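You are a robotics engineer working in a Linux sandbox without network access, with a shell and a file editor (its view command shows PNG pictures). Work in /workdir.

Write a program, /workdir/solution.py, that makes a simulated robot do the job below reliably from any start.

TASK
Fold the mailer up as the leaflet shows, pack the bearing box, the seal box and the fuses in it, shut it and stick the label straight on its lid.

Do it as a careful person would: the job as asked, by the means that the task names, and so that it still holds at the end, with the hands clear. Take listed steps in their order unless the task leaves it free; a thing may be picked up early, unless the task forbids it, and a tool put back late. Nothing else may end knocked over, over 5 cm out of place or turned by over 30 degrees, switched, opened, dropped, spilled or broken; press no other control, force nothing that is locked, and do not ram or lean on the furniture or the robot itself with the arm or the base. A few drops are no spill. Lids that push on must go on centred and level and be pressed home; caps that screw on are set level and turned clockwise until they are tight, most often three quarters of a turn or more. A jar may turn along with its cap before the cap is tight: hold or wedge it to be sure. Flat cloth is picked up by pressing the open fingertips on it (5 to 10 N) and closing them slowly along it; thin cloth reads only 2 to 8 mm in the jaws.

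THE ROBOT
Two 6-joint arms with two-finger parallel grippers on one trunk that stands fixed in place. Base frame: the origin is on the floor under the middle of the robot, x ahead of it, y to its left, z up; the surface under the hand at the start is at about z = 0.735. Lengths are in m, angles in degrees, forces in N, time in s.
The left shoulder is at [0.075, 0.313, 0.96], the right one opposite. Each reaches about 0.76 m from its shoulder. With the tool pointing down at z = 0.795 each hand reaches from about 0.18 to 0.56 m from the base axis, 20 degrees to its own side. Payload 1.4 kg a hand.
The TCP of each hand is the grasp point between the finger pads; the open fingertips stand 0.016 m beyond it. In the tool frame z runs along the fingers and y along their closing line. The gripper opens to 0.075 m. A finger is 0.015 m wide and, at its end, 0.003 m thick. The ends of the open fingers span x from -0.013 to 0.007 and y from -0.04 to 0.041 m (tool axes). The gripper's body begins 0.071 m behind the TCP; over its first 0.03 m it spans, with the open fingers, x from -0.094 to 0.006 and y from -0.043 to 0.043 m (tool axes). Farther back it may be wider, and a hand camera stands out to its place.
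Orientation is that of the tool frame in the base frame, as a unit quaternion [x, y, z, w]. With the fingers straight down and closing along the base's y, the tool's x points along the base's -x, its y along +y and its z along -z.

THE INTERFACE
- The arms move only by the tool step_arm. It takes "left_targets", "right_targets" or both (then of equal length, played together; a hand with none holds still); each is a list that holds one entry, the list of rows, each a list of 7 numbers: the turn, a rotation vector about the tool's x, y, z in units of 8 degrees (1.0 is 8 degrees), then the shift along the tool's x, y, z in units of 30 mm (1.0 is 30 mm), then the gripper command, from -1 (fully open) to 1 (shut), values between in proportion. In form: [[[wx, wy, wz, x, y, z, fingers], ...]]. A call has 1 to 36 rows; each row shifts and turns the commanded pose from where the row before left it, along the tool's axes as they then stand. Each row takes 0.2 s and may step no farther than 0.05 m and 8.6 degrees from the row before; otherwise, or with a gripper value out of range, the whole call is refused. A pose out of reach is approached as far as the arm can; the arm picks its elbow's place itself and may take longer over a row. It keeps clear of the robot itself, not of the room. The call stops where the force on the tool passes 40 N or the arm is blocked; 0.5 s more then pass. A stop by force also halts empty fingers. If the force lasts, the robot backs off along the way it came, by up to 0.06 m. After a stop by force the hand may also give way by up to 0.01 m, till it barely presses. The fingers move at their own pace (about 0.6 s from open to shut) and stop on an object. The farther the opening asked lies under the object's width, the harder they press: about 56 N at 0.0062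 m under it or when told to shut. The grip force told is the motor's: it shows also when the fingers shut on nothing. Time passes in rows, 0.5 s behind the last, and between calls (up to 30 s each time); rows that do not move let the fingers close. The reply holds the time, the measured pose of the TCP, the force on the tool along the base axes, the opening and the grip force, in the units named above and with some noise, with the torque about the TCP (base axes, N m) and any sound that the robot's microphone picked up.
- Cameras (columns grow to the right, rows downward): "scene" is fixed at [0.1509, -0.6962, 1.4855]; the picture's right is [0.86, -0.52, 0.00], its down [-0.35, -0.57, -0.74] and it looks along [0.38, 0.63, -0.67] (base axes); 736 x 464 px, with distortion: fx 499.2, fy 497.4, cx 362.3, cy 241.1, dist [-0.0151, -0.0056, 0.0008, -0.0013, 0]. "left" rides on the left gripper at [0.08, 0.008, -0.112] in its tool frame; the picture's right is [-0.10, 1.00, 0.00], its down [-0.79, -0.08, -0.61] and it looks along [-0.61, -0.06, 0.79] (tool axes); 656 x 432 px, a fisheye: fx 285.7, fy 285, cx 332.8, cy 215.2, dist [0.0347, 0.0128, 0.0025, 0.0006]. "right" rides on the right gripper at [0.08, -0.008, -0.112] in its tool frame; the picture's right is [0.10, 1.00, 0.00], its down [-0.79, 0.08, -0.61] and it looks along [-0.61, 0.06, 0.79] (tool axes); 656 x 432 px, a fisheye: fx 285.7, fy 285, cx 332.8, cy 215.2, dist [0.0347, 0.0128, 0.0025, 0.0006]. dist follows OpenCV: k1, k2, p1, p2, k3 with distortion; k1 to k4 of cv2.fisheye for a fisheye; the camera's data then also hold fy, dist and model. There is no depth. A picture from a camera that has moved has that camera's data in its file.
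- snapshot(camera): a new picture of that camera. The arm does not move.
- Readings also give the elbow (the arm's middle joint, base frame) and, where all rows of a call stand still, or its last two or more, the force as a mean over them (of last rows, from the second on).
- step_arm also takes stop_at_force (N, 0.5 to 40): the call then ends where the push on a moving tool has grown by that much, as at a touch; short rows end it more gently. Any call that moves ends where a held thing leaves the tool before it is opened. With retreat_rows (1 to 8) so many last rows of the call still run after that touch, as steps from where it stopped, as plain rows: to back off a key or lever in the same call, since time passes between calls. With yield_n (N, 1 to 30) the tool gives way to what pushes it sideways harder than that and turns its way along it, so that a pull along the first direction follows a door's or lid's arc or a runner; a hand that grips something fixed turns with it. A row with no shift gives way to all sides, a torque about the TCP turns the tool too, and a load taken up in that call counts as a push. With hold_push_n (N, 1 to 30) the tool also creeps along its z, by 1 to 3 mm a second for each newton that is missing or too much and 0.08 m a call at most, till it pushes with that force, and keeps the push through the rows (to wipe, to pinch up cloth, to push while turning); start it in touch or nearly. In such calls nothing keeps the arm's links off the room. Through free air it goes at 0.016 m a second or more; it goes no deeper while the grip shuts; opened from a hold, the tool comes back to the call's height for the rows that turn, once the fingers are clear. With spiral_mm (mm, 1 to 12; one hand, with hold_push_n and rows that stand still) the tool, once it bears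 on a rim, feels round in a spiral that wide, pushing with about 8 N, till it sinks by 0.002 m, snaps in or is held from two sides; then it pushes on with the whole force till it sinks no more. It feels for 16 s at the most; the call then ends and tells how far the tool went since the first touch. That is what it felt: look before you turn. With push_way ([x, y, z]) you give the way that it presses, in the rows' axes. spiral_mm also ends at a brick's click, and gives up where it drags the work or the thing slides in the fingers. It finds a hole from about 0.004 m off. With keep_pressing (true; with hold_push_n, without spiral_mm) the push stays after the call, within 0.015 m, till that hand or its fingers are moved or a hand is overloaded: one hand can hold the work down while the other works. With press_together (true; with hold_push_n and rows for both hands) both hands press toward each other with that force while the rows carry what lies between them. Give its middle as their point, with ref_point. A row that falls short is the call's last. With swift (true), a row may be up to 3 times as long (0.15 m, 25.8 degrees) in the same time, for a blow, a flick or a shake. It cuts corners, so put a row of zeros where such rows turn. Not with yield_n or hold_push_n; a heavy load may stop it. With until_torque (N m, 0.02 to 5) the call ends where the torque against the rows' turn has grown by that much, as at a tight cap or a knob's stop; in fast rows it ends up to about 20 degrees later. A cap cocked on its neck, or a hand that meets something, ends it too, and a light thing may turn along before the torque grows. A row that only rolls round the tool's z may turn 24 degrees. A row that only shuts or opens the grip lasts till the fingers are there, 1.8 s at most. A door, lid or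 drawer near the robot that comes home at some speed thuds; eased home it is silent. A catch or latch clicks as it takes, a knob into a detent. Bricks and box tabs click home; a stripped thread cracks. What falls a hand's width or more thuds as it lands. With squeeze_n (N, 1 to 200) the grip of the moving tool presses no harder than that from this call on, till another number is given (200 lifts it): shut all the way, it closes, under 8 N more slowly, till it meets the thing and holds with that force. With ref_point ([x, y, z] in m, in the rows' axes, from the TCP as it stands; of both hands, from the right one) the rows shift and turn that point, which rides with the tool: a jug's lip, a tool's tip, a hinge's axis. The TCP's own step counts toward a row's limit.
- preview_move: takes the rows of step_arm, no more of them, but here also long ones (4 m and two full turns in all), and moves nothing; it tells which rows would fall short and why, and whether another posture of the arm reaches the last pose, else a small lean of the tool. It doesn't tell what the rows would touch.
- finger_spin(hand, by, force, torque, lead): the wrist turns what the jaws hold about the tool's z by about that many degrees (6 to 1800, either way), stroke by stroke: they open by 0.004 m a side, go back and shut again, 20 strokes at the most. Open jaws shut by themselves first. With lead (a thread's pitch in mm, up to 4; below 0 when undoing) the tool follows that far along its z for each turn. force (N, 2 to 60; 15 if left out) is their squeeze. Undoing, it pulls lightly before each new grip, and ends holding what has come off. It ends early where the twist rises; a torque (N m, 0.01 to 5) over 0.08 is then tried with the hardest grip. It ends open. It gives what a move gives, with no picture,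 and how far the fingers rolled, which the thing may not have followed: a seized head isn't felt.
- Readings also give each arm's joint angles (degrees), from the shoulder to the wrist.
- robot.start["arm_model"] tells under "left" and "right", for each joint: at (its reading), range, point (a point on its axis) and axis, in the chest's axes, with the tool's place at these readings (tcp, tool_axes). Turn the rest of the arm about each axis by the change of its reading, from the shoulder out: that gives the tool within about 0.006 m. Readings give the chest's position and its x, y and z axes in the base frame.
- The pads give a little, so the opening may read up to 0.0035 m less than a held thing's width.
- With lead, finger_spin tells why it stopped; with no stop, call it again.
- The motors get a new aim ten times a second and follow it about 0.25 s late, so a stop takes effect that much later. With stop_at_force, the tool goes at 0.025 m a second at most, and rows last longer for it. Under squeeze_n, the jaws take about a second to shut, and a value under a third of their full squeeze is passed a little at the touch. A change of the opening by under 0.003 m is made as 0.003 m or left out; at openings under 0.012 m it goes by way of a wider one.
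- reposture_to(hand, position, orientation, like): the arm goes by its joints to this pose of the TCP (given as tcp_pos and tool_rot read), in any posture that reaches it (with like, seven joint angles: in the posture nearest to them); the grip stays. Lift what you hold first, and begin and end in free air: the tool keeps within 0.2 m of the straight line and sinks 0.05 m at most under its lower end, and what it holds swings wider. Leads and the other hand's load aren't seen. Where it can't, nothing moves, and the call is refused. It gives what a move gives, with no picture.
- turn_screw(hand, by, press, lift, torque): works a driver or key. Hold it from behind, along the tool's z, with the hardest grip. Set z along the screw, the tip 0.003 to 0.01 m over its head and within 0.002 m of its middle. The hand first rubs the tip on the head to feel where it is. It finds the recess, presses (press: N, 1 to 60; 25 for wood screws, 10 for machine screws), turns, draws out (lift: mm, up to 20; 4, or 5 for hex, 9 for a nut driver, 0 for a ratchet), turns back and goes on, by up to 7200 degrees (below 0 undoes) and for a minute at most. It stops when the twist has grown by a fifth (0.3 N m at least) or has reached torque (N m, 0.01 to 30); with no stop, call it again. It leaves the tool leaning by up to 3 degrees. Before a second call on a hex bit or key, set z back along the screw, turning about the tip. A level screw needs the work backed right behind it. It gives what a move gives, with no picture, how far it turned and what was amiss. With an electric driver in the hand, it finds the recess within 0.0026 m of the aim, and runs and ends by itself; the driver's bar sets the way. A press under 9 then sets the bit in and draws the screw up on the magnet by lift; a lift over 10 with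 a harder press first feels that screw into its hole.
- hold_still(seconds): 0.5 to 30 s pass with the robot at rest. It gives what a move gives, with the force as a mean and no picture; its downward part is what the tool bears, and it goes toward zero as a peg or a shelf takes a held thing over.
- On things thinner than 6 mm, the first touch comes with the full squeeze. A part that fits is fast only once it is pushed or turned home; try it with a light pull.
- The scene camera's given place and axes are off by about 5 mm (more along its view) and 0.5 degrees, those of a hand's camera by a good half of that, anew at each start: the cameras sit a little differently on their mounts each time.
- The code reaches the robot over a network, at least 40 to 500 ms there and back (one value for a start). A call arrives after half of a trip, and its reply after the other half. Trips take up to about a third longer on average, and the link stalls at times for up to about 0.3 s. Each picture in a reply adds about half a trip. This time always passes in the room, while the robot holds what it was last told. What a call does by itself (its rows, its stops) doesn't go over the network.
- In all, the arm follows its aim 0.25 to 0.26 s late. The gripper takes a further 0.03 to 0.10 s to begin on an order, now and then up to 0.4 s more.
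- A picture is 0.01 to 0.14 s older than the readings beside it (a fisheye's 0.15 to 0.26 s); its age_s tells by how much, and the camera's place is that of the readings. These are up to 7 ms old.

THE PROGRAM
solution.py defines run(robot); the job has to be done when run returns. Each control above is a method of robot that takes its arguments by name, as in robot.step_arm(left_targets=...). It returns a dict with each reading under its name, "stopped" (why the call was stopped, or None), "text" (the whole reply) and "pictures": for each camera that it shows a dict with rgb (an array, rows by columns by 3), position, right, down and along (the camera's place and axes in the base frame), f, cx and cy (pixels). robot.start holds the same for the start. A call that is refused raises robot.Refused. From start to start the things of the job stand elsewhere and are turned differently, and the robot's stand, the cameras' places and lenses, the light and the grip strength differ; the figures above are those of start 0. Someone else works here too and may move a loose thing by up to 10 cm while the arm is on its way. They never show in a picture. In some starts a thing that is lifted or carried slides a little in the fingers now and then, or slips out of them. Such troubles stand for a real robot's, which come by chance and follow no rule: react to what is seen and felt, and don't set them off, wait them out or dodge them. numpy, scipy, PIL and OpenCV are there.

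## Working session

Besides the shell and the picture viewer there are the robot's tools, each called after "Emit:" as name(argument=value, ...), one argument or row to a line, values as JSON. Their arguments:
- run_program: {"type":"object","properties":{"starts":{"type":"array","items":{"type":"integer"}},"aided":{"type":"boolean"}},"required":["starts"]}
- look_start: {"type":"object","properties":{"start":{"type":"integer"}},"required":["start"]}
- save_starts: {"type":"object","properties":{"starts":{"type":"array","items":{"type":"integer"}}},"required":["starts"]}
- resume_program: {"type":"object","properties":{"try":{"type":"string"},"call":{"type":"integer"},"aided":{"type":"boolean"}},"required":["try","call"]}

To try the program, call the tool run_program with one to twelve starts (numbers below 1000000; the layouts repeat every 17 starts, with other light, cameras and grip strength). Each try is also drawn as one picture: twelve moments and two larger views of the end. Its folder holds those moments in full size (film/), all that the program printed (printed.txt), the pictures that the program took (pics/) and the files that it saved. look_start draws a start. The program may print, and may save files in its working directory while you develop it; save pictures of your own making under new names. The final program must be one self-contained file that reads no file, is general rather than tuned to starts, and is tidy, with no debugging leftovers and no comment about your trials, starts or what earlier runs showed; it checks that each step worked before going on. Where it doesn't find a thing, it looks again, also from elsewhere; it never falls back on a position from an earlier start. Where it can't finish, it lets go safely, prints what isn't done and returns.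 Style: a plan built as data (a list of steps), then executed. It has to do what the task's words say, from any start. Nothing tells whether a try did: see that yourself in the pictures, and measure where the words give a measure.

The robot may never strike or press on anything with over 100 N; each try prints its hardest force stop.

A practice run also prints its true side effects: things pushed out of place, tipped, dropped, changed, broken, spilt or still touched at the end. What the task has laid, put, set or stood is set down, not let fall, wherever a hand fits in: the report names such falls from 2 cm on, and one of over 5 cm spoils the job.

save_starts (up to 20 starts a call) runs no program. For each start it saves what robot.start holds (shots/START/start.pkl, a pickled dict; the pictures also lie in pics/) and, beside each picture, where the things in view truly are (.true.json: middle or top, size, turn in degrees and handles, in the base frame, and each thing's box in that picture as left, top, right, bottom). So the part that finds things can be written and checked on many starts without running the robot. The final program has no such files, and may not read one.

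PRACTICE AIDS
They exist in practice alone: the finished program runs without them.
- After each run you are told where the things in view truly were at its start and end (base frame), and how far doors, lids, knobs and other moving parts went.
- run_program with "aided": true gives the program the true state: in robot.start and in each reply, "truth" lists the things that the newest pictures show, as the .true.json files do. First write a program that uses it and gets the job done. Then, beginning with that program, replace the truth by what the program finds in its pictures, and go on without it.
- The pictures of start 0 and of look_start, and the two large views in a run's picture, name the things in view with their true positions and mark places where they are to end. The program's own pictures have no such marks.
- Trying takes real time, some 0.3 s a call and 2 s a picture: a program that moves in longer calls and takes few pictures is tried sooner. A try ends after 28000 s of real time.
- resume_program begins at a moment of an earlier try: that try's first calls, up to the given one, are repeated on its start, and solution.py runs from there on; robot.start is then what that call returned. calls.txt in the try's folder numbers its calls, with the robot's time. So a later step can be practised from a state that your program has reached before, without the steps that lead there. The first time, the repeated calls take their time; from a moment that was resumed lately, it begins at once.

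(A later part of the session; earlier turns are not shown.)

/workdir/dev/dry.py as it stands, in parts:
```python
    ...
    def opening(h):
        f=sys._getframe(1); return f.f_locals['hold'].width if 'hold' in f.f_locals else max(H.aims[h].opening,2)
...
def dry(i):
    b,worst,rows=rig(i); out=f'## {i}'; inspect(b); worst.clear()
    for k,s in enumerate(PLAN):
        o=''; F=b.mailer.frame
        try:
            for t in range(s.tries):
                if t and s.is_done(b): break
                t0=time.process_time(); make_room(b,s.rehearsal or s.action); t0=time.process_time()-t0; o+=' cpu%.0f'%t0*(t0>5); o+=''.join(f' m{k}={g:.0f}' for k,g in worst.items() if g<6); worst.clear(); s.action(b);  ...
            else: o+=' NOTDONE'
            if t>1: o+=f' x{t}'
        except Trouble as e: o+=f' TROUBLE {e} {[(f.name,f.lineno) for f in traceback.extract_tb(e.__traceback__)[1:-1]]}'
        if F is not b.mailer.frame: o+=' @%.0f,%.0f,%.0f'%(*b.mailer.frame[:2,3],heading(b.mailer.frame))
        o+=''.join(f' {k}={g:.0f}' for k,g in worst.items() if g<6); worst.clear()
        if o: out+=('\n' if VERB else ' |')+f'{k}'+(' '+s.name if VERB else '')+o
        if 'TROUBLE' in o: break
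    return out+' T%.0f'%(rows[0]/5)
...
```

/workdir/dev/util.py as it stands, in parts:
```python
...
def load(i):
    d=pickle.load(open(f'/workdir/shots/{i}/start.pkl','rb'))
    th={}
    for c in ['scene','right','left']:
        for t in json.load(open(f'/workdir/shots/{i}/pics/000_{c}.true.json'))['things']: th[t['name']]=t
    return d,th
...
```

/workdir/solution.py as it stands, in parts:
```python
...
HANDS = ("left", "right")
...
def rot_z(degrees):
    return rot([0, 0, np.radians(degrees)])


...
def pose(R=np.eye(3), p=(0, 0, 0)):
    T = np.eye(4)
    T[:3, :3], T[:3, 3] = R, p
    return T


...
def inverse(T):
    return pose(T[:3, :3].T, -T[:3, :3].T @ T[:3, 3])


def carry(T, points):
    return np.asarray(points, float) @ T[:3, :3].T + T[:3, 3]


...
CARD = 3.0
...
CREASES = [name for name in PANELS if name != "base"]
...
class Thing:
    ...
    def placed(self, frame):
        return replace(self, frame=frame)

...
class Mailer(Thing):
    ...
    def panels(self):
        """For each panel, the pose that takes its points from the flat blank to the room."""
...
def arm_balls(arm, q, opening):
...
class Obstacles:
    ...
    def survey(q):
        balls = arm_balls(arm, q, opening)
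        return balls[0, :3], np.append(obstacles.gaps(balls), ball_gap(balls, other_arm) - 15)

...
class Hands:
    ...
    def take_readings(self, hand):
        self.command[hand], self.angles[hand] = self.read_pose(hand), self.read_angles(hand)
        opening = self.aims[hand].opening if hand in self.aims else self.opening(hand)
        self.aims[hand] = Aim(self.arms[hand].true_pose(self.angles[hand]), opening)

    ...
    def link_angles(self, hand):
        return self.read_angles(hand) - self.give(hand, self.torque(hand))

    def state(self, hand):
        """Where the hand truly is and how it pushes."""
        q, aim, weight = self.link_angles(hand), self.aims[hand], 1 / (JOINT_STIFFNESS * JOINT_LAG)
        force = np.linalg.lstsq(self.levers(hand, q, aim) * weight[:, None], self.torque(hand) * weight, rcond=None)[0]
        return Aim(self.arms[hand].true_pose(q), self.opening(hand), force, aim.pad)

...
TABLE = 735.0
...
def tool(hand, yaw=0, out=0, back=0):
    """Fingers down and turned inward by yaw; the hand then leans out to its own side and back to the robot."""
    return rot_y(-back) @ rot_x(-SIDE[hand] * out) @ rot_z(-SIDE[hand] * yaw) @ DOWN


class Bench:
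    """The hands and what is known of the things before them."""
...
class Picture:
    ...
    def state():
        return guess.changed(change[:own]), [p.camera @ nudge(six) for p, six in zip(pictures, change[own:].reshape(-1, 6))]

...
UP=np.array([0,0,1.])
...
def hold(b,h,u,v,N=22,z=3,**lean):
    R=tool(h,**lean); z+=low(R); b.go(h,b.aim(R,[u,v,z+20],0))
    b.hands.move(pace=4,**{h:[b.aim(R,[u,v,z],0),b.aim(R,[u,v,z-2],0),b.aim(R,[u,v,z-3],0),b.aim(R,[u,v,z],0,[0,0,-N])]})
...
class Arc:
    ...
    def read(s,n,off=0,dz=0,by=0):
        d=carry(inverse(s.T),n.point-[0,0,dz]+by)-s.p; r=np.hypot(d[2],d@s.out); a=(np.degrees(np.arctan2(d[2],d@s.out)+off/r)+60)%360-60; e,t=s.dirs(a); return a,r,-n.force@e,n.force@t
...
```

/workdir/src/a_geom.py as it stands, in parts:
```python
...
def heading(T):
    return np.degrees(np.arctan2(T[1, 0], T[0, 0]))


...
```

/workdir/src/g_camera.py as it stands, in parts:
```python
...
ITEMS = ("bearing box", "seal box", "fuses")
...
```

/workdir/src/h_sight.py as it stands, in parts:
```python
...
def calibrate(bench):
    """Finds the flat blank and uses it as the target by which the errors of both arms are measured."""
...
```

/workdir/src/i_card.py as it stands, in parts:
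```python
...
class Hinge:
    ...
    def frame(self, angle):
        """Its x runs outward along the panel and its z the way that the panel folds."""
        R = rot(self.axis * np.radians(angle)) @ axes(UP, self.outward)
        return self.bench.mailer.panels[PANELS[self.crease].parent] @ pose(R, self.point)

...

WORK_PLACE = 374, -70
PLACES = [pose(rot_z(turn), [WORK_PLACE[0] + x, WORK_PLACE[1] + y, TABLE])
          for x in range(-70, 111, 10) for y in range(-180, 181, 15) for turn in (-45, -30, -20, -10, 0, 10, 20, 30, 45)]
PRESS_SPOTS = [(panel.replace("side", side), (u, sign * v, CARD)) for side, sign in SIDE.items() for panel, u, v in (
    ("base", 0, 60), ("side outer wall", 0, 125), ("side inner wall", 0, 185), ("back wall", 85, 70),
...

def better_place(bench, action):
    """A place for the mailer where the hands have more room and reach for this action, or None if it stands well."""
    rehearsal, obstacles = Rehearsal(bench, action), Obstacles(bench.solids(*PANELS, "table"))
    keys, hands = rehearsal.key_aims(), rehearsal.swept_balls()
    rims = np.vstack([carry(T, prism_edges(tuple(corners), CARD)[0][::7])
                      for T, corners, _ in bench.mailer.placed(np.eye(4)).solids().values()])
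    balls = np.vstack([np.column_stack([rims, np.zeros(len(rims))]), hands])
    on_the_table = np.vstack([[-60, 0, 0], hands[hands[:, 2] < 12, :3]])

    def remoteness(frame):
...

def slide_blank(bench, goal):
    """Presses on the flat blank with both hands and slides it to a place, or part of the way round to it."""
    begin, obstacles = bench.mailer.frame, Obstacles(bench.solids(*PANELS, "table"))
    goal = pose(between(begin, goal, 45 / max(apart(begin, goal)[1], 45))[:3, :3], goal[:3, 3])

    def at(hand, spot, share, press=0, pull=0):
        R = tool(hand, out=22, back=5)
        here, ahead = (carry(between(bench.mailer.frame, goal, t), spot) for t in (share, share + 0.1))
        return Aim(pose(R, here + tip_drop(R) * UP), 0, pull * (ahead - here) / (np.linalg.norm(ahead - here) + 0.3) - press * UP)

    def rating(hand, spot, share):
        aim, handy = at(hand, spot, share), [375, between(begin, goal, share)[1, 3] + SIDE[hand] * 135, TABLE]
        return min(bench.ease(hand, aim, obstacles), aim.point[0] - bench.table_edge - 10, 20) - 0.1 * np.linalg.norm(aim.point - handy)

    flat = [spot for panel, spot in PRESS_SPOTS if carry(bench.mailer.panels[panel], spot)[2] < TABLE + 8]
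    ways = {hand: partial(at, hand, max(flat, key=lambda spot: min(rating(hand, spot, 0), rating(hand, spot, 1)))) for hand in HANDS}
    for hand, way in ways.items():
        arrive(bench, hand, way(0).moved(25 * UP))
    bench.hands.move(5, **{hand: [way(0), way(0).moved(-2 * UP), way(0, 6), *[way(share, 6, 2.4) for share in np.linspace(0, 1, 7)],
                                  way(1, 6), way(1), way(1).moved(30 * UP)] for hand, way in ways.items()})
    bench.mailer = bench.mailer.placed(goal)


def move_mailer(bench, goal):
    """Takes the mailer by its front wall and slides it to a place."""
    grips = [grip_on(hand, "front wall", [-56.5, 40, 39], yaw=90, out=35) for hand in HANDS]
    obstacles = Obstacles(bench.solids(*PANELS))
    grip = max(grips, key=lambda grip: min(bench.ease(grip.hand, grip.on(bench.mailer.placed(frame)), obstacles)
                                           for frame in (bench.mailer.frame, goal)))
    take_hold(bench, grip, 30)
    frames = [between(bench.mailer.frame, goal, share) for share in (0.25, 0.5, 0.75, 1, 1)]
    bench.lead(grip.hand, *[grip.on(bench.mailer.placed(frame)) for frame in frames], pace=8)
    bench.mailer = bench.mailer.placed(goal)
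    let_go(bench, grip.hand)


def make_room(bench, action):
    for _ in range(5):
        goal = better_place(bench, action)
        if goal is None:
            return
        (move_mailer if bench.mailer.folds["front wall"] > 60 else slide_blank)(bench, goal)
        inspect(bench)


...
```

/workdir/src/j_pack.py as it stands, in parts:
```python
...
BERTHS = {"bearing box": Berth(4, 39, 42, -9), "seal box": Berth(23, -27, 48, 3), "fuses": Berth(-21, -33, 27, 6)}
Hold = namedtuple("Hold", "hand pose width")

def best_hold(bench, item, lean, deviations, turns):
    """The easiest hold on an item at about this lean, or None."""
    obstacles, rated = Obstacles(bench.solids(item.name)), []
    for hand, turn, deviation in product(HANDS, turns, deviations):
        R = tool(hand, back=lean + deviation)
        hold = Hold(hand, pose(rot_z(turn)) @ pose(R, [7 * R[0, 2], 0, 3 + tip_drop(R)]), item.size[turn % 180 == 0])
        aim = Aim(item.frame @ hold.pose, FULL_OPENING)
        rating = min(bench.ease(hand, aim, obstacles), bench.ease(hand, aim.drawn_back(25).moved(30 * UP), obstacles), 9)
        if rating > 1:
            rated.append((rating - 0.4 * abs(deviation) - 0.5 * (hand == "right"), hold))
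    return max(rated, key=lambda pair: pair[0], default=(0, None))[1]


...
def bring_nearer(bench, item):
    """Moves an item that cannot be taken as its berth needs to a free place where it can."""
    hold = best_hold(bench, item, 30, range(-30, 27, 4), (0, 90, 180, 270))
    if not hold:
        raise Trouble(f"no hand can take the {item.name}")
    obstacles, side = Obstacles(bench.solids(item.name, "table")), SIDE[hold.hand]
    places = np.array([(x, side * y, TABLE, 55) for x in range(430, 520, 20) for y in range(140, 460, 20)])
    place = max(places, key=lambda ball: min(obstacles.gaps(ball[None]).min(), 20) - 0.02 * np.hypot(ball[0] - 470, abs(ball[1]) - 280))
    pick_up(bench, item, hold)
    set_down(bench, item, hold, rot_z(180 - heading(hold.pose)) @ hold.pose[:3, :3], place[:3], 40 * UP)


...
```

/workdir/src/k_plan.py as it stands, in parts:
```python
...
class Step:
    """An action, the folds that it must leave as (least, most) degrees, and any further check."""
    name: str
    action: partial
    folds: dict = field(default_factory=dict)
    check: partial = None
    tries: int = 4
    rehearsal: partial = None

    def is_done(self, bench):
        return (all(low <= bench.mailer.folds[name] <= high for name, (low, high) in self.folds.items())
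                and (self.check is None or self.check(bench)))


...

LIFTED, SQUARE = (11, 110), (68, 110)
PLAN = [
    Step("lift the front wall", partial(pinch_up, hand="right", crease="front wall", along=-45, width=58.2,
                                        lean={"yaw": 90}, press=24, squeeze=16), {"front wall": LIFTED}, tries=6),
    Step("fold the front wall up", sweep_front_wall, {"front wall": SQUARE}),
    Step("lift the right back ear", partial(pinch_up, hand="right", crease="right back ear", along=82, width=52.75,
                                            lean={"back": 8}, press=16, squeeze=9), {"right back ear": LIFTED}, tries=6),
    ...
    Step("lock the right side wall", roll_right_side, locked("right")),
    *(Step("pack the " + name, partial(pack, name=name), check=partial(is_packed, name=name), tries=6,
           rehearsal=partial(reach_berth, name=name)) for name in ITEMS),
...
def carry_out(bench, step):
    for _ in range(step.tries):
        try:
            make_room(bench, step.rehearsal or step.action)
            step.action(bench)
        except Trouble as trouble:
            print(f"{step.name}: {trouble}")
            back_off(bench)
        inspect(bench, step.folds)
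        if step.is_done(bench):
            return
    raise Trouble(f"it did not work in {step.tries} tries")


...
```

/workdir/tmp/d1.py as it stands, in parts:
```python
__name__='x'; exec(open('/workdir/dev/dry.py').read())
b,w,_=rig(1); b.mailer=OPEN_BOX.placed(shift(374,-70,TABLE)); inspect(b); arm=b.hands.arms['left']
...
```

```bash
cd /workdir && python - <<'E'
import sys; sys.path.insert(0,'dev'); from sub import *
sub('i_',"""WORK_PLACE = 374, -70
PLACES = [pose(rot_z(turn), [WORK_PLACE[0] + x, WORK_PLACE[1] + y, TABLE])
          for x in range(-70, 111, 10) for y in range(-180, 181, 15) for turn in (-45, -30, -20, -10, 0, 10, 20, 30, 45)]""",
"""PLACES = [pose(rot_z(turn), [x, y, TABLE])
          for x in range(300, 481, 10) for y in range(-245, 116, 15) for turn in (-45, -30, -20, -10, 0, 10, 20, 30, 45)]""",
"def better_place(bench, action):","def better_place(bench, action, wanted):","WORK_PLACE[","wanted[","def make_room(bench, action):","def make_room(bench, action, wanted):","better_place(bench, action)\n","better_place(bench, action, wanted)\n",
'(move_mailer if bench.mailer.folds["front wall"] > 60 else slide_blank)','(pull_mailer if bench.mailer.folds["front wall"] > 60 > bench.mailer.folds["lid"] else slide_mailer)',
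"def slide_blank","def slide_mailer","def move_mailer","def pull_mailer","Presses on the flat blank with","Presses on the blank or the shut lid with",
"(u, sign * v, CARD))","(u, sign * v, CARD / 2))",
"""    flat = [spot for panel, spot in PRESS_SPOTS if carry(bench.mailer.panels[panel], spot)[2] < TABLE + 8]
""","""    panels, shut = bench.mailer.placed(np.eye(4)).panels, bench.mailer.folds["lid"] > 60
    spots = [(panel, carry(panels[panel], spot) + CARD / 2 * UP) for panel, spot in PRESS_SPOTS]
    flat = [spot for panel, spot in spots if (panel == "lid" if shut else spot[2] < 8)]
""")
sub('j_',"rot_z(180 - heading(hold.pose)) @ hold.pose[:3, :3], place","tool(hold.hand, back=min(hold.lean, 44)), place",'"hand pose width"','"hand pose width lean"',"item.size[turn % 180 == 0])","item.size[turn % 180 == 0], lean + deviation)")
s=open('src/k_plan.py').read()
s=s.replace("    rehearsal: partial = None\n","    rehearsal: partial = None\n    place: tuple = (370, -65)\n")
a=s.index('    *(Step("pack the'); s=s[:a]+s[a:].replace('Step(','BoxStep(')
s=s.replace('LIFTED, SQUARE =','BoxStep = partial(Step, place=(400, -50))\nLIFTED, SQUARE =').replace("step.rehearsal or step.action)","step.rehearsal or step.action, step.place)")
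open('src/k_plan.py','w').write(s)
sub('dev/dry.py',"s.rehearsal or s.action)","s.rehearsal or s.action,s.place)")
E
cat > dev/harness.py <<'E'


# ======== dev harness (never part of the final file)
import pickle, time, traceback, builtins, base64
np.set_printoptions(precision=1,suppress=True,linewidth=200)
LOG=open('log.txt','w'); REC=dict(states={},pics=[],looks=[],calls=[])
def print(*a): builtins.print(*a,file=LOG); LOG.flush()
def short(n): return ''.join(w[0] for w in n.split())
def iv(v): return ','.join('%.0f'%(x+0.001) for x in v).replace('-0,','0,')
class Spy:
    def __init__(s,robot): s.robot=robot; s.start=robot.start; s.Refused=robot.Refused; s.calls=0; s.th={}; s.seen={}; s.note(robot.start); s.time=0
    def note(s,r):
        for t in r.get('truth',[]): s.th[t['name']]=t; s.seen[t['name']]=s.calls
    def fresh(s,n=0): return {k:t for k,t in s.th.items() if s.seen[k]>=s.calls-n}
    def __getattr__(s,name):
        def call(**kw):
            s.calls+=1; r=getattr(s.robot,name)(**kw); s.note(r)
            if name!='snapshot':
                s.time=r.get('time',0)
                for l in r['text'].split('\n'):
                    if not l.startswith(('time','left_','right_','chest','left joints','right joints','left force','right force','stops so far')): print(f' >>[{s.calls}]',l[:130].replace('; the commanded pose is now the measured one',''))
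            return r
        return call
def true_frame(t,a=90): return pose(rot_z(t['yaw']+a),1000*np.array(t['centre']))
def versus(b,n,tol=4):
    th=b.robot.fresh(n); o=''
    if 'mailer' in th:
        D=inverse(b.mailer.frame)@true_frame(th['mailer']); e=[*D[:2,3],heading(D)]
        if max(abs(e[0]),abs(e[1]),2*abs(e[2]))>tol*0.7 or th['mailer']['tilt']>1: o+=f" M{iv(e)}"+f" t{th['mailer']['tilt']}"*(th['mailer']['tilt']>1)
    return o+''.join(f" {short(k[7:])}={t['now']:.0f}({b.mailer.folds[k[7:]]:.0f})" for k,t in th.items() if 'now' in t and k[7:] in CREASES and abs(t['now']-b.mailer.folds[k[7:]])>tol)
def plain(t): return type(t).__name__,{k:v for k,v in vars(t).items() if k!='panels'}
def state_of(b): return dict(errors={h:a.errors for h,a in b.hands.arms.items()},mailer=plain(b.mailer),pieces={n:plain(p) for n,p in b.pieces.items()},call=b.robot.calls,
    hands={k:getattr(b.hands,k).copy() for k in ('command','angles','heading')},aims={h:tuple(a) for h,a in b.hands.aims.items()},
    rest={k:v for k,v in vars(b).items() if k not in ('robot','hands','mailer','pieces','pictures','chance')})
def restore(b,S):
    mk=lambda p:globals()[p[0]](**p[1])
    for h in HANDS: b.hands.arms[h].errors=S['errors'][h]; b.hands.take_readings(h)
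    b.mailer=mk(S['mailer']); b.pieces={n:mk(p) for n,p in S['pieces'].items()}; vars(b).update(S['rest'])
def wrap(name,after,owner=None):
    f=getattr(owner,name) if owner else globals()[name]
    def g(*a,**k):
        before=state_of(B) if name in LOOKS else None
        try: r=f(*a,**k)
        except Trouble as e: r=e
        if before: REC['looks'].append(dict(before,name=name,args=[x for x in a[1:] if isinstance(x,(str,dict,list))],end=B.robot.calls,truth=B.robot.fresh(B.robot.calls-before['call']-1)))
        after(r,*a,**k)
        if isinstance(r,Trouble): raise r
        return r
    setattr(owner,name,g) if owner else globals().update({name:g})
LOOKS=('inspect','glance','find_item','see_closely','is_labelled')
def said(tag,n):
    def after(r,*a,**k):
        o=versus(B,n)
        if o or isinstance(r,Trouble): print(f'  {tag}[{B.robot.calls}]{o}')
    return after
def piece_vs(p):
    t=B.robot.th.get(p.name)
    if not t: return ' ?'
    D=inverse(p.frame)@true_frame(t,0); e=[*D[:2,3],D[2,3]-p.size[2]/2,(heading(D)+45)%90-45]
    return f' {short(p.name)}:{iv(e)}'+f" t{t['tilt']}"*(t['tilt']>3) if max(map(abs,e))>2.5 or t['tilt']>3 else ''
def saw(r,*a,**k):
    o=' FAIL' if isinstance(r,Trouble) else piece_vs(r)
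    if o: print(f'  saw[{B.robot.calls}]{o}')
def played(r,H,tracks,**k):
    M=inverse(B.mailer.frame); o=f'    [{B.robot.calls}]'
    for h in tracks:
        n=H.state(h); o+=f" {h[0]}{iv(carry(M,n.point))} d{iv(M[:3,:3]@(n.point-H.aims[h].point))} F{iv(M[:3,:3]@n.force)} w{n.opening:.1f}"
    th=B.robot.fresh(); f=[x.name for x in traceback.extract_stack() if x.name not in ('g','played','move','lead','swing','braced')][-1]
    print(o,f+versus(B,0))
def hook():
    wrap('inspect',said('insp',2)); wrap('glance',said('glance',0),Bench); wrap('find_item',saw); wrap('see_closely',saw); wrap('play',played,Hands)
    wrap('develop',lambda p,b,shot:REC['pics'].append(dict(call=b.robot.calls,name=shot.name,camera=p.camera,angles=shot.angles,mount=shot.mount,balls=np.float32(np.vstack([arm_balls(b.hands.arms[h],b.hands.link_angles(h),b.hands.opening(h)) for h in HANDS])))))
def where(b,n):
    t=b.robot.th.get(n); m=b.robot.th.get('mailer')
    if not t or not m: return ''
    D=inverse(true_frame(m))@true_frame(t); return f" {short(n)}@{iv([*D[:3,3],(heading(D)+90)%180-90])} t{t['tilt']}"
def run(robot):
    global B; B=b=Bench(Spy(robot)); hook(); k=first=globals().get('FIRST',0)
    try:
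        if 'STATE' in globals(): restore(b,pickle.loads(base64.b64decode(STATE)))
        else:
            calibrate(b); o=versus(b,99,1); survey(b); print(f'# survey[{b.robot.calls}]{o} edge {b.table_edge:.0f}'+''.join(piece_vs(p) for n,p in b.pieces.items() if n in (*ITEMS,'label')))
        for k,step in list(enumerate(PLAN))[first:globals().get('LAST',99)+1]:
            REC['states'][k]=state_of(b); print(f'-{k}')
            carry_out(b,step); th=b.robot.th
            print(f"#{k}[{b.robot.calls}] @{iv([*b.mailer.frame[:2,3],heading(b.mailer.frame)])}",*[f"{short(n)}={th.get('mailer '+n,{}).get('now',-99):.0f}" for n in step.folds],''.join(where(b,n) for n in (*ITEMS,'label') if n in step.name))
        k='all'
    except Trouble as e: print('# STOPPED',e)
    except Exception: print('# CRASH',traceback.format_exc()[-700:])
    REC['states']['end']=state_of(b); pickle.dump(REC,open('rec.pkl','wb')); builtins.print('reached',k,'cpu %.0f'%time.process_time())
E
cat > mk.py <<'E'
# mk.py [final] [last=N] [run step]: builds solution.py (with harness unless final); prints the call to resume from
import sys,glob,pickle,base64
A=sys.argv[1:]; s=''.join(open(f).read() for f in sorted(glob.glob('/workdir/src/*.py')))
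if 'final' not in A:
    s+=open('/workdir/dev/harness.py').read()+''.join(f'\nLAST={a[5:]}' for a in A if a.startswith('last=')); A=[a for a in A if '=' not in a]
    if A:
        d=glob.glob(f'/workdir/runs/{A[0]}*')[0]; S=pickle.load(open(d+'/rec.pkl','rb'))['states'][int(A[1]) if len(A)<3 else A[2]]
        s+=f'\nFIRST={A[1]}\nSTATE={base64.b64encode(pickle.dumps(S))!r}\n'; print(d.split('/')[-1],S['call'])
open('/workdir/solution.py','w').write(s+'\n'*('final' not in sys.argv)); compile(s,'s','exec')
E
cat > lg <<'E'
#!/bin/bash
# lg run [step]: summary of a run's log, or the full log of a step
f=$(ls -d /workdir/runs/$1*)/log.txt
if [ -z "$2" ]; then echo "== $(basename $(dirname $f))"; grep -v '^    \|^-' $f | tr '\n' ' ' | tr -s ' ' | cut -c1-${W:-3000}; echo; else sed -n "/^-$2\$/,/^#/p" $f | cut -c3-${W:-200}; fi
E
chmod +x lg; python mk.py
```

```text
(no output)
```

Emit:
run_program(
  starts=[0],
  aided=true,
)

```text
start 0: the program ran to its end; ended at 320 s after 142 calls; force stops 0; side effects: none; picture: runs/056_start0/film.png
truly, at the start (base frame, m): mailer middle [0.364, -0.08, 0.736], turned -92.0 degrees; bearing box middle [0.63, 0.273, 0.753], turned 65.0 degrees; mailer inside top [0.368, -0.08, 0.738], turned -92.0 degrees; seal box middle [0.562, 0.324, 0.758], turned 54.0 degrees; fuses middle [0.493, 0.375, 0.755], turned 64.0 degrees; label middle [0.409, -0.417, 0.81], turned -79.0 degrees; mailer front wall middle [0.279, -0.077, 0.736], turned to 0.0 degrees (shut 90.0, open 0.0); mailer right front ear middle [0.276, -0.192, 0.736], turned to -0.0 degrees (shut 90.0, open 0.0); mailer right outer wall middle [0.36, -0.202, 0.736], turned to -0.0 degrees (shut 90.0, open 0.0); mailer right wall top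 middle [0.358, -0.235, 0.736], turned to 0.0 degrees (shut 90.0, open 0.0); mailer back wall middle [0.449, -0.083, 0.736], turned to -0.0 degrees (shut 90.0, open 0.0); mailer right inner wall middle [0.357, -0.267, 0.736], turned to 0.0 degrees (shut 90.0, open 0.0); mailer right back ear middle [0.444, -0.198, 0.736], turned to 0.0 degrees (shut 90.0, open 0.0); mailer left front ear middle [0.283, 0.038, 0.736], turned to -0.0 degrees (shut 90.0, open 0.0); mailer left outer wall middle [0.368, 0.042, 0.736], turned to -0.0 degrees (shut 90.0, open 0.0); mailer left wall top middle [0.369, 0.075, 0.736], turned to 0.0 degrees (shut 90.0, open 0.0)
truly, at the end (base frame, m): mailer middle [0.362, -0.081, 0.736], turned -91.0 degrees; bearing box middle [0.63, 0.273, 0.753], turned 65.0 degrees; mailer inside top [0.366, -0.081, 0.738], turned -91.0 degrees; seal box middle [0.562, 0.324, 0.758], turned 54.0 degrees; fuses middle [0.493, 0.375, 0.755], turned 64.0 degrees; label middle [0.409, -0.417, 0.81], turned -79.0 degrees; label feeder middle [0.451, -0.409, 0.772], turned -79.0 degrees; mailer right inner wall middle [0.359, -0.268, 0.737], turned to -0.0 degrees (shut 90.0, open 0.0); mailer left inner wall middle [0.366, 0.106, 0.737], turned to -0.0 degrees (shut 90.0, open 0.0); mailer right wall top middle [0.36, -0.236, 0.737], turned to -0.0 degrees (shut 90.0, open 0.0); mailer left wall top middle [0.365, 0.074, 0.737], turned to -0.0 degrees (shut 90.0, open 0.0); mailer left front ear middle [0.295, 0.035, 0.761], turned to -0.0 degrees (shut 90.0, open 0.0); mailer right front ear middle [0.291, -0.195, 0.761], turned to 0.0 degrees (shut 90.0, open 0.0); mailer right outer wall middle [0.36, -0.204, 0.737], turned to 0.1 degrees (shut 90.0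, open 0.0); mailer left outer wall middle [0.365, 0.041, 0.737], turned to 0.0 degrees (shut 90.0, open 0.0); mailer right back ear middle [0.445, -0.197, 0.737], turned to 0.0 degrees (shut 90.0, open 0.0)
truly, parts that move: mailer front wall turns from 90 (shut) to 0 (open) degrees: 0 at the start, 0 to 66.4 on the way, 61.1 at the end; mailer right front ear turns from 90 (shut) to 0 (open) degrees: -0 at the start, -0 to -0 on the way, 0 at the end; mailer right outer wall turns from 90 (shut) to 0 (open) degrees: -0 at the start, -0 to 0.2 on the way, 0.1 at the end; mailer right wall top turns from 90 (shut) to 0 (open) degrees: 0 at the start, 0 to 0 on the way, -0 at the end; mailer back wall turns from 90 (shut) to 0 (open) degrees: -0 at the start, -0 to -0 on the way, 0 at the end; mailer right inner wall turns from 90 (shut) to 0 (open) degrees: 0 at the start, 0 to 0 on the way, -0 at the end; mailer right back ear turns from 90 (shut) to 0 (open) degrees: 0 at the start, 0 to 0 on the way, 0 at the end; mailer left front ear turns from 90 (shut) to 0 (open) degrees: -0 at the start, -0 to -0 on the way, -0 at the end
reached 1 cpu 24
```

```bash
cd /workdir && ./lg 056; ./lg 056 0; ./lg 056 1 | head -36
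```

```text
== 056_start0
# survey[55] M-1,0,0 edge 228 bb:-4,-2,0,-0 sb:-2,3,0,-1 f:-3,3,0,-0 insp[68] M-3,1,0 #0[68] @365,-81,-2 fw=18 glance[72] M-3,0,0 insp[106] rwt=-0(-6) riw=-0(7) glance[110] rwt=-0(-6) insp[124] rwt=-0(-6) riw=-0(7) glance[128] rwt=-0(-6) insp[142] rwt=-0(-6) riw=-0(8) # STOPPED it did not work in 4 tries 


  [56] r-49,-44,37 d-1,1,-1 F0,0,-1 w72.0 go
  [58] r-68,-44,5 d-2,1,3 F1,0,-13 w71.6 pinch_up
  [59] r-68,-44,4 d-3,1,2 F1,-1,-12 w63.7 pinch_up
  [60] r-61,-45,5 d-3,0,2 F1,-1,-28 w58.3 pinch_up M-3,1,0
  [61] r-63,-46,4 d0,-1,2 F1,0,-26 w56.5 pinch_up M-3,1,0
  [62] r-53,-44,2 d1,1,-1 F-4,0,-18 w54.4 pinch_up M-3,1,0 fw=43(-0)
  [63] r-52,-45,47 d-1,0,-1 F0,0,0 w69.5 pinch_up M-3,1,0 fw=18(-0)
  [64] l-34,263,176 d1,-1,1 F0,0,-1 w0.0 go M-3,1,0
  [65] r-15,-265,178 d1,1,3 F0,0,-2 w15.5 go M-3,1,0
insp[68] M-3,1,0
[68] @365,-81,-2 fw=18 

  [69] l13,39,26 d1,-1,2 F0,0,-1 w0.0 go M-3,1,0
  [70] l10,38,3 d-2,-2,-1 F0,0,-20 w0.0 hold_down M-3,1,0
  [71] r-117,-45,43 d1,0,1 F0,0,-1 w40.0 go M-3,1,0
glance[72] M-3,0,0
  [73] r-111,-46,15 d0,-1,-0 F0,0,-1 w40.0 sweep_front_wall M-3,0,0
  [74] r-105,-46,28 d-2,-1,1 F5,1,-1 w40.3 l8,39,2 d-4,-1,-1 F-2,1,-19 w0.0 sweep_front_wall fw=33(18)
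  [75] r-99,-47,42 d-13,-2,-4 F4,0,0 w40.3 l9,39,3 d-3,0,-1 F-1,1,-19 w0.0 sweep_front_wall fw=44(18)
  [76] r-81,-48,54 d-23,-3,-1 F6,1,-5 w40.3 l10,38,3 d-2,-2,-1 F-1,1,-19 w0.0 sweep_front_wall fw=65(18)
  [77] r2,-43,52 d34,2,3 F2,1,-3 w40.0 l10,38,3 d-2,-2,-0 F-2,1,-19 w0.0 sweep_front_wall fw=61(18)
  [78] r-3,-47,36 d16,-2,-2 F0,0,-1 w40.0 l10,38,3 d-2,-2,-0 F-1,1,-19 w0.0 sweep_front_wall fw=61(18)
  [79] r-9,-47,27 d2,-2,-0 F0,0,-0 w40.0 l10,38,3 d-2,-1,-0 F0,0,-20 w0.0 sweep_front_wall fw=61(18)
  [80] r-9,-47,27 d2,-2,-0 F0,0,-0 w40.0 l11,38,4 d-1,-1,-0 F0,0,-19 w0.0 sweep_front_wall fw=61(18)
  [82] r-69,-43,85 d-1,2,2 F0,0,-1 w40.0 l11,38,3 d-1,-1,-0 F0,0,-19 w0.0 sweep_front_wall fw=61(18)
  [83] l11,39,42 d-1,-1,-2 F0,0,-1 w0.0 lift_off fw=61(78) rfe=0(-12) lfe=0(-12)
  [84] r-13,-263,174 d2,2,-1 F0,0,0 w0.0 go fw=61(78) lfe=0(-12)
  [85] l-36,265,175 d-1,1,-0 F0,0,-0 w0.0 go rfe=0(-12) lfe=0(-12)
  [89] l11,40,24 d-1,0,0 F0,0,1 w0.0 go
  [90] l8,38,4 d-4,-2,-0 F0,1,-18 w0.0 hold_down
  [91] r-120,-42,41 d-2,3,-1 F1,0,-3 w40.0 go
  [93] r-84,-45,48 d-2,0,-1 F1,0,-2 w40.0 sweep_front_wall
  [94] r-17,-40,66 d41,5,12 F1,2,-3 w40.0 l8,38,3 d-5,-1,-1 F-2,1,-19 w0.0 sweep_front_wall
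  [95] r-26,-44,48 d6,1,-1 F0,0,1 w40.0 l9,38,3 d-4,-1,-1 F0,1,-19 w0.0 sweep_front_wall
  [96] r-14,-44,37 d5,1,-1 F0,0,-1 w40.0 l9,38,3 d-4,-1,-1 F0,1,-19 w0.0 sweep_front_wall
  [97] r-9,-45,25 d3,0,-2 F0,0,1 w40.0 l9,37,3 d-4,-2,-0 F0,1,-19 w0.0 sweep_front_wall
  [98] r-9,-45,25 d3,0,-2 F0,0,1 w40.0 l9,37,3 d-4,-2,-0 F0,1,-19 w0.0 sweep_front_wall
  [100] r-67,-44,84 d0,1,0 F0,0,-1 w40.0 l9,38,3 d-3,-1,-0 F0,1,-19 w0.0 sweep_front_wall
  [101] l9,38,43 d-4,-1,-1 F0,0,0 w0.0 lift_off fw=61(78) rfe=0(-12) lfe=0(-12)
  [102] r-19,-263,173 d0,2,-2 F0,-1,1 w0.0 go fw=61(78) lfe=0(-12)
  [103] l-31,264,175 d0,0,-0 F0,0,-1 w0.0 go rfe=0(-12) lfe=0(-12)
insp[106] rwt=-0(-6) riw=-0(7)
  [107] l10,40,26 d-2,0,2 F0,1,1 w0.0 go
  [108] l8,39,3 d-4,-1,-1 F0,1,-19 w0.0 hold_down
  [109] r-116,-44,40 d2,1,-1 F0,0,-1 w40.0 go rwt=-0(-6)
glance[110] rwt=-0(-6)
  [111] r-84,-45,48 d-2,0,-0 F1,1,-3 w40.0 sweep_front_wall rwt=-0(-6)
```

```bash
cd /workdir && wc -l src/*.py
```

```text
  118 src/a_geom.py
   96 src/b_arm.py
  116 src/c_mailer.py
  113 src/d_room.py
  163 src/e_motion.py
   81 src/f_bench.py
  263 src/g_camera.py
  266 src/h_sight.py
  495 src/i_card.py
  154 src/j_pack.py
   87 src/k_plan.py
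 1952 total
```

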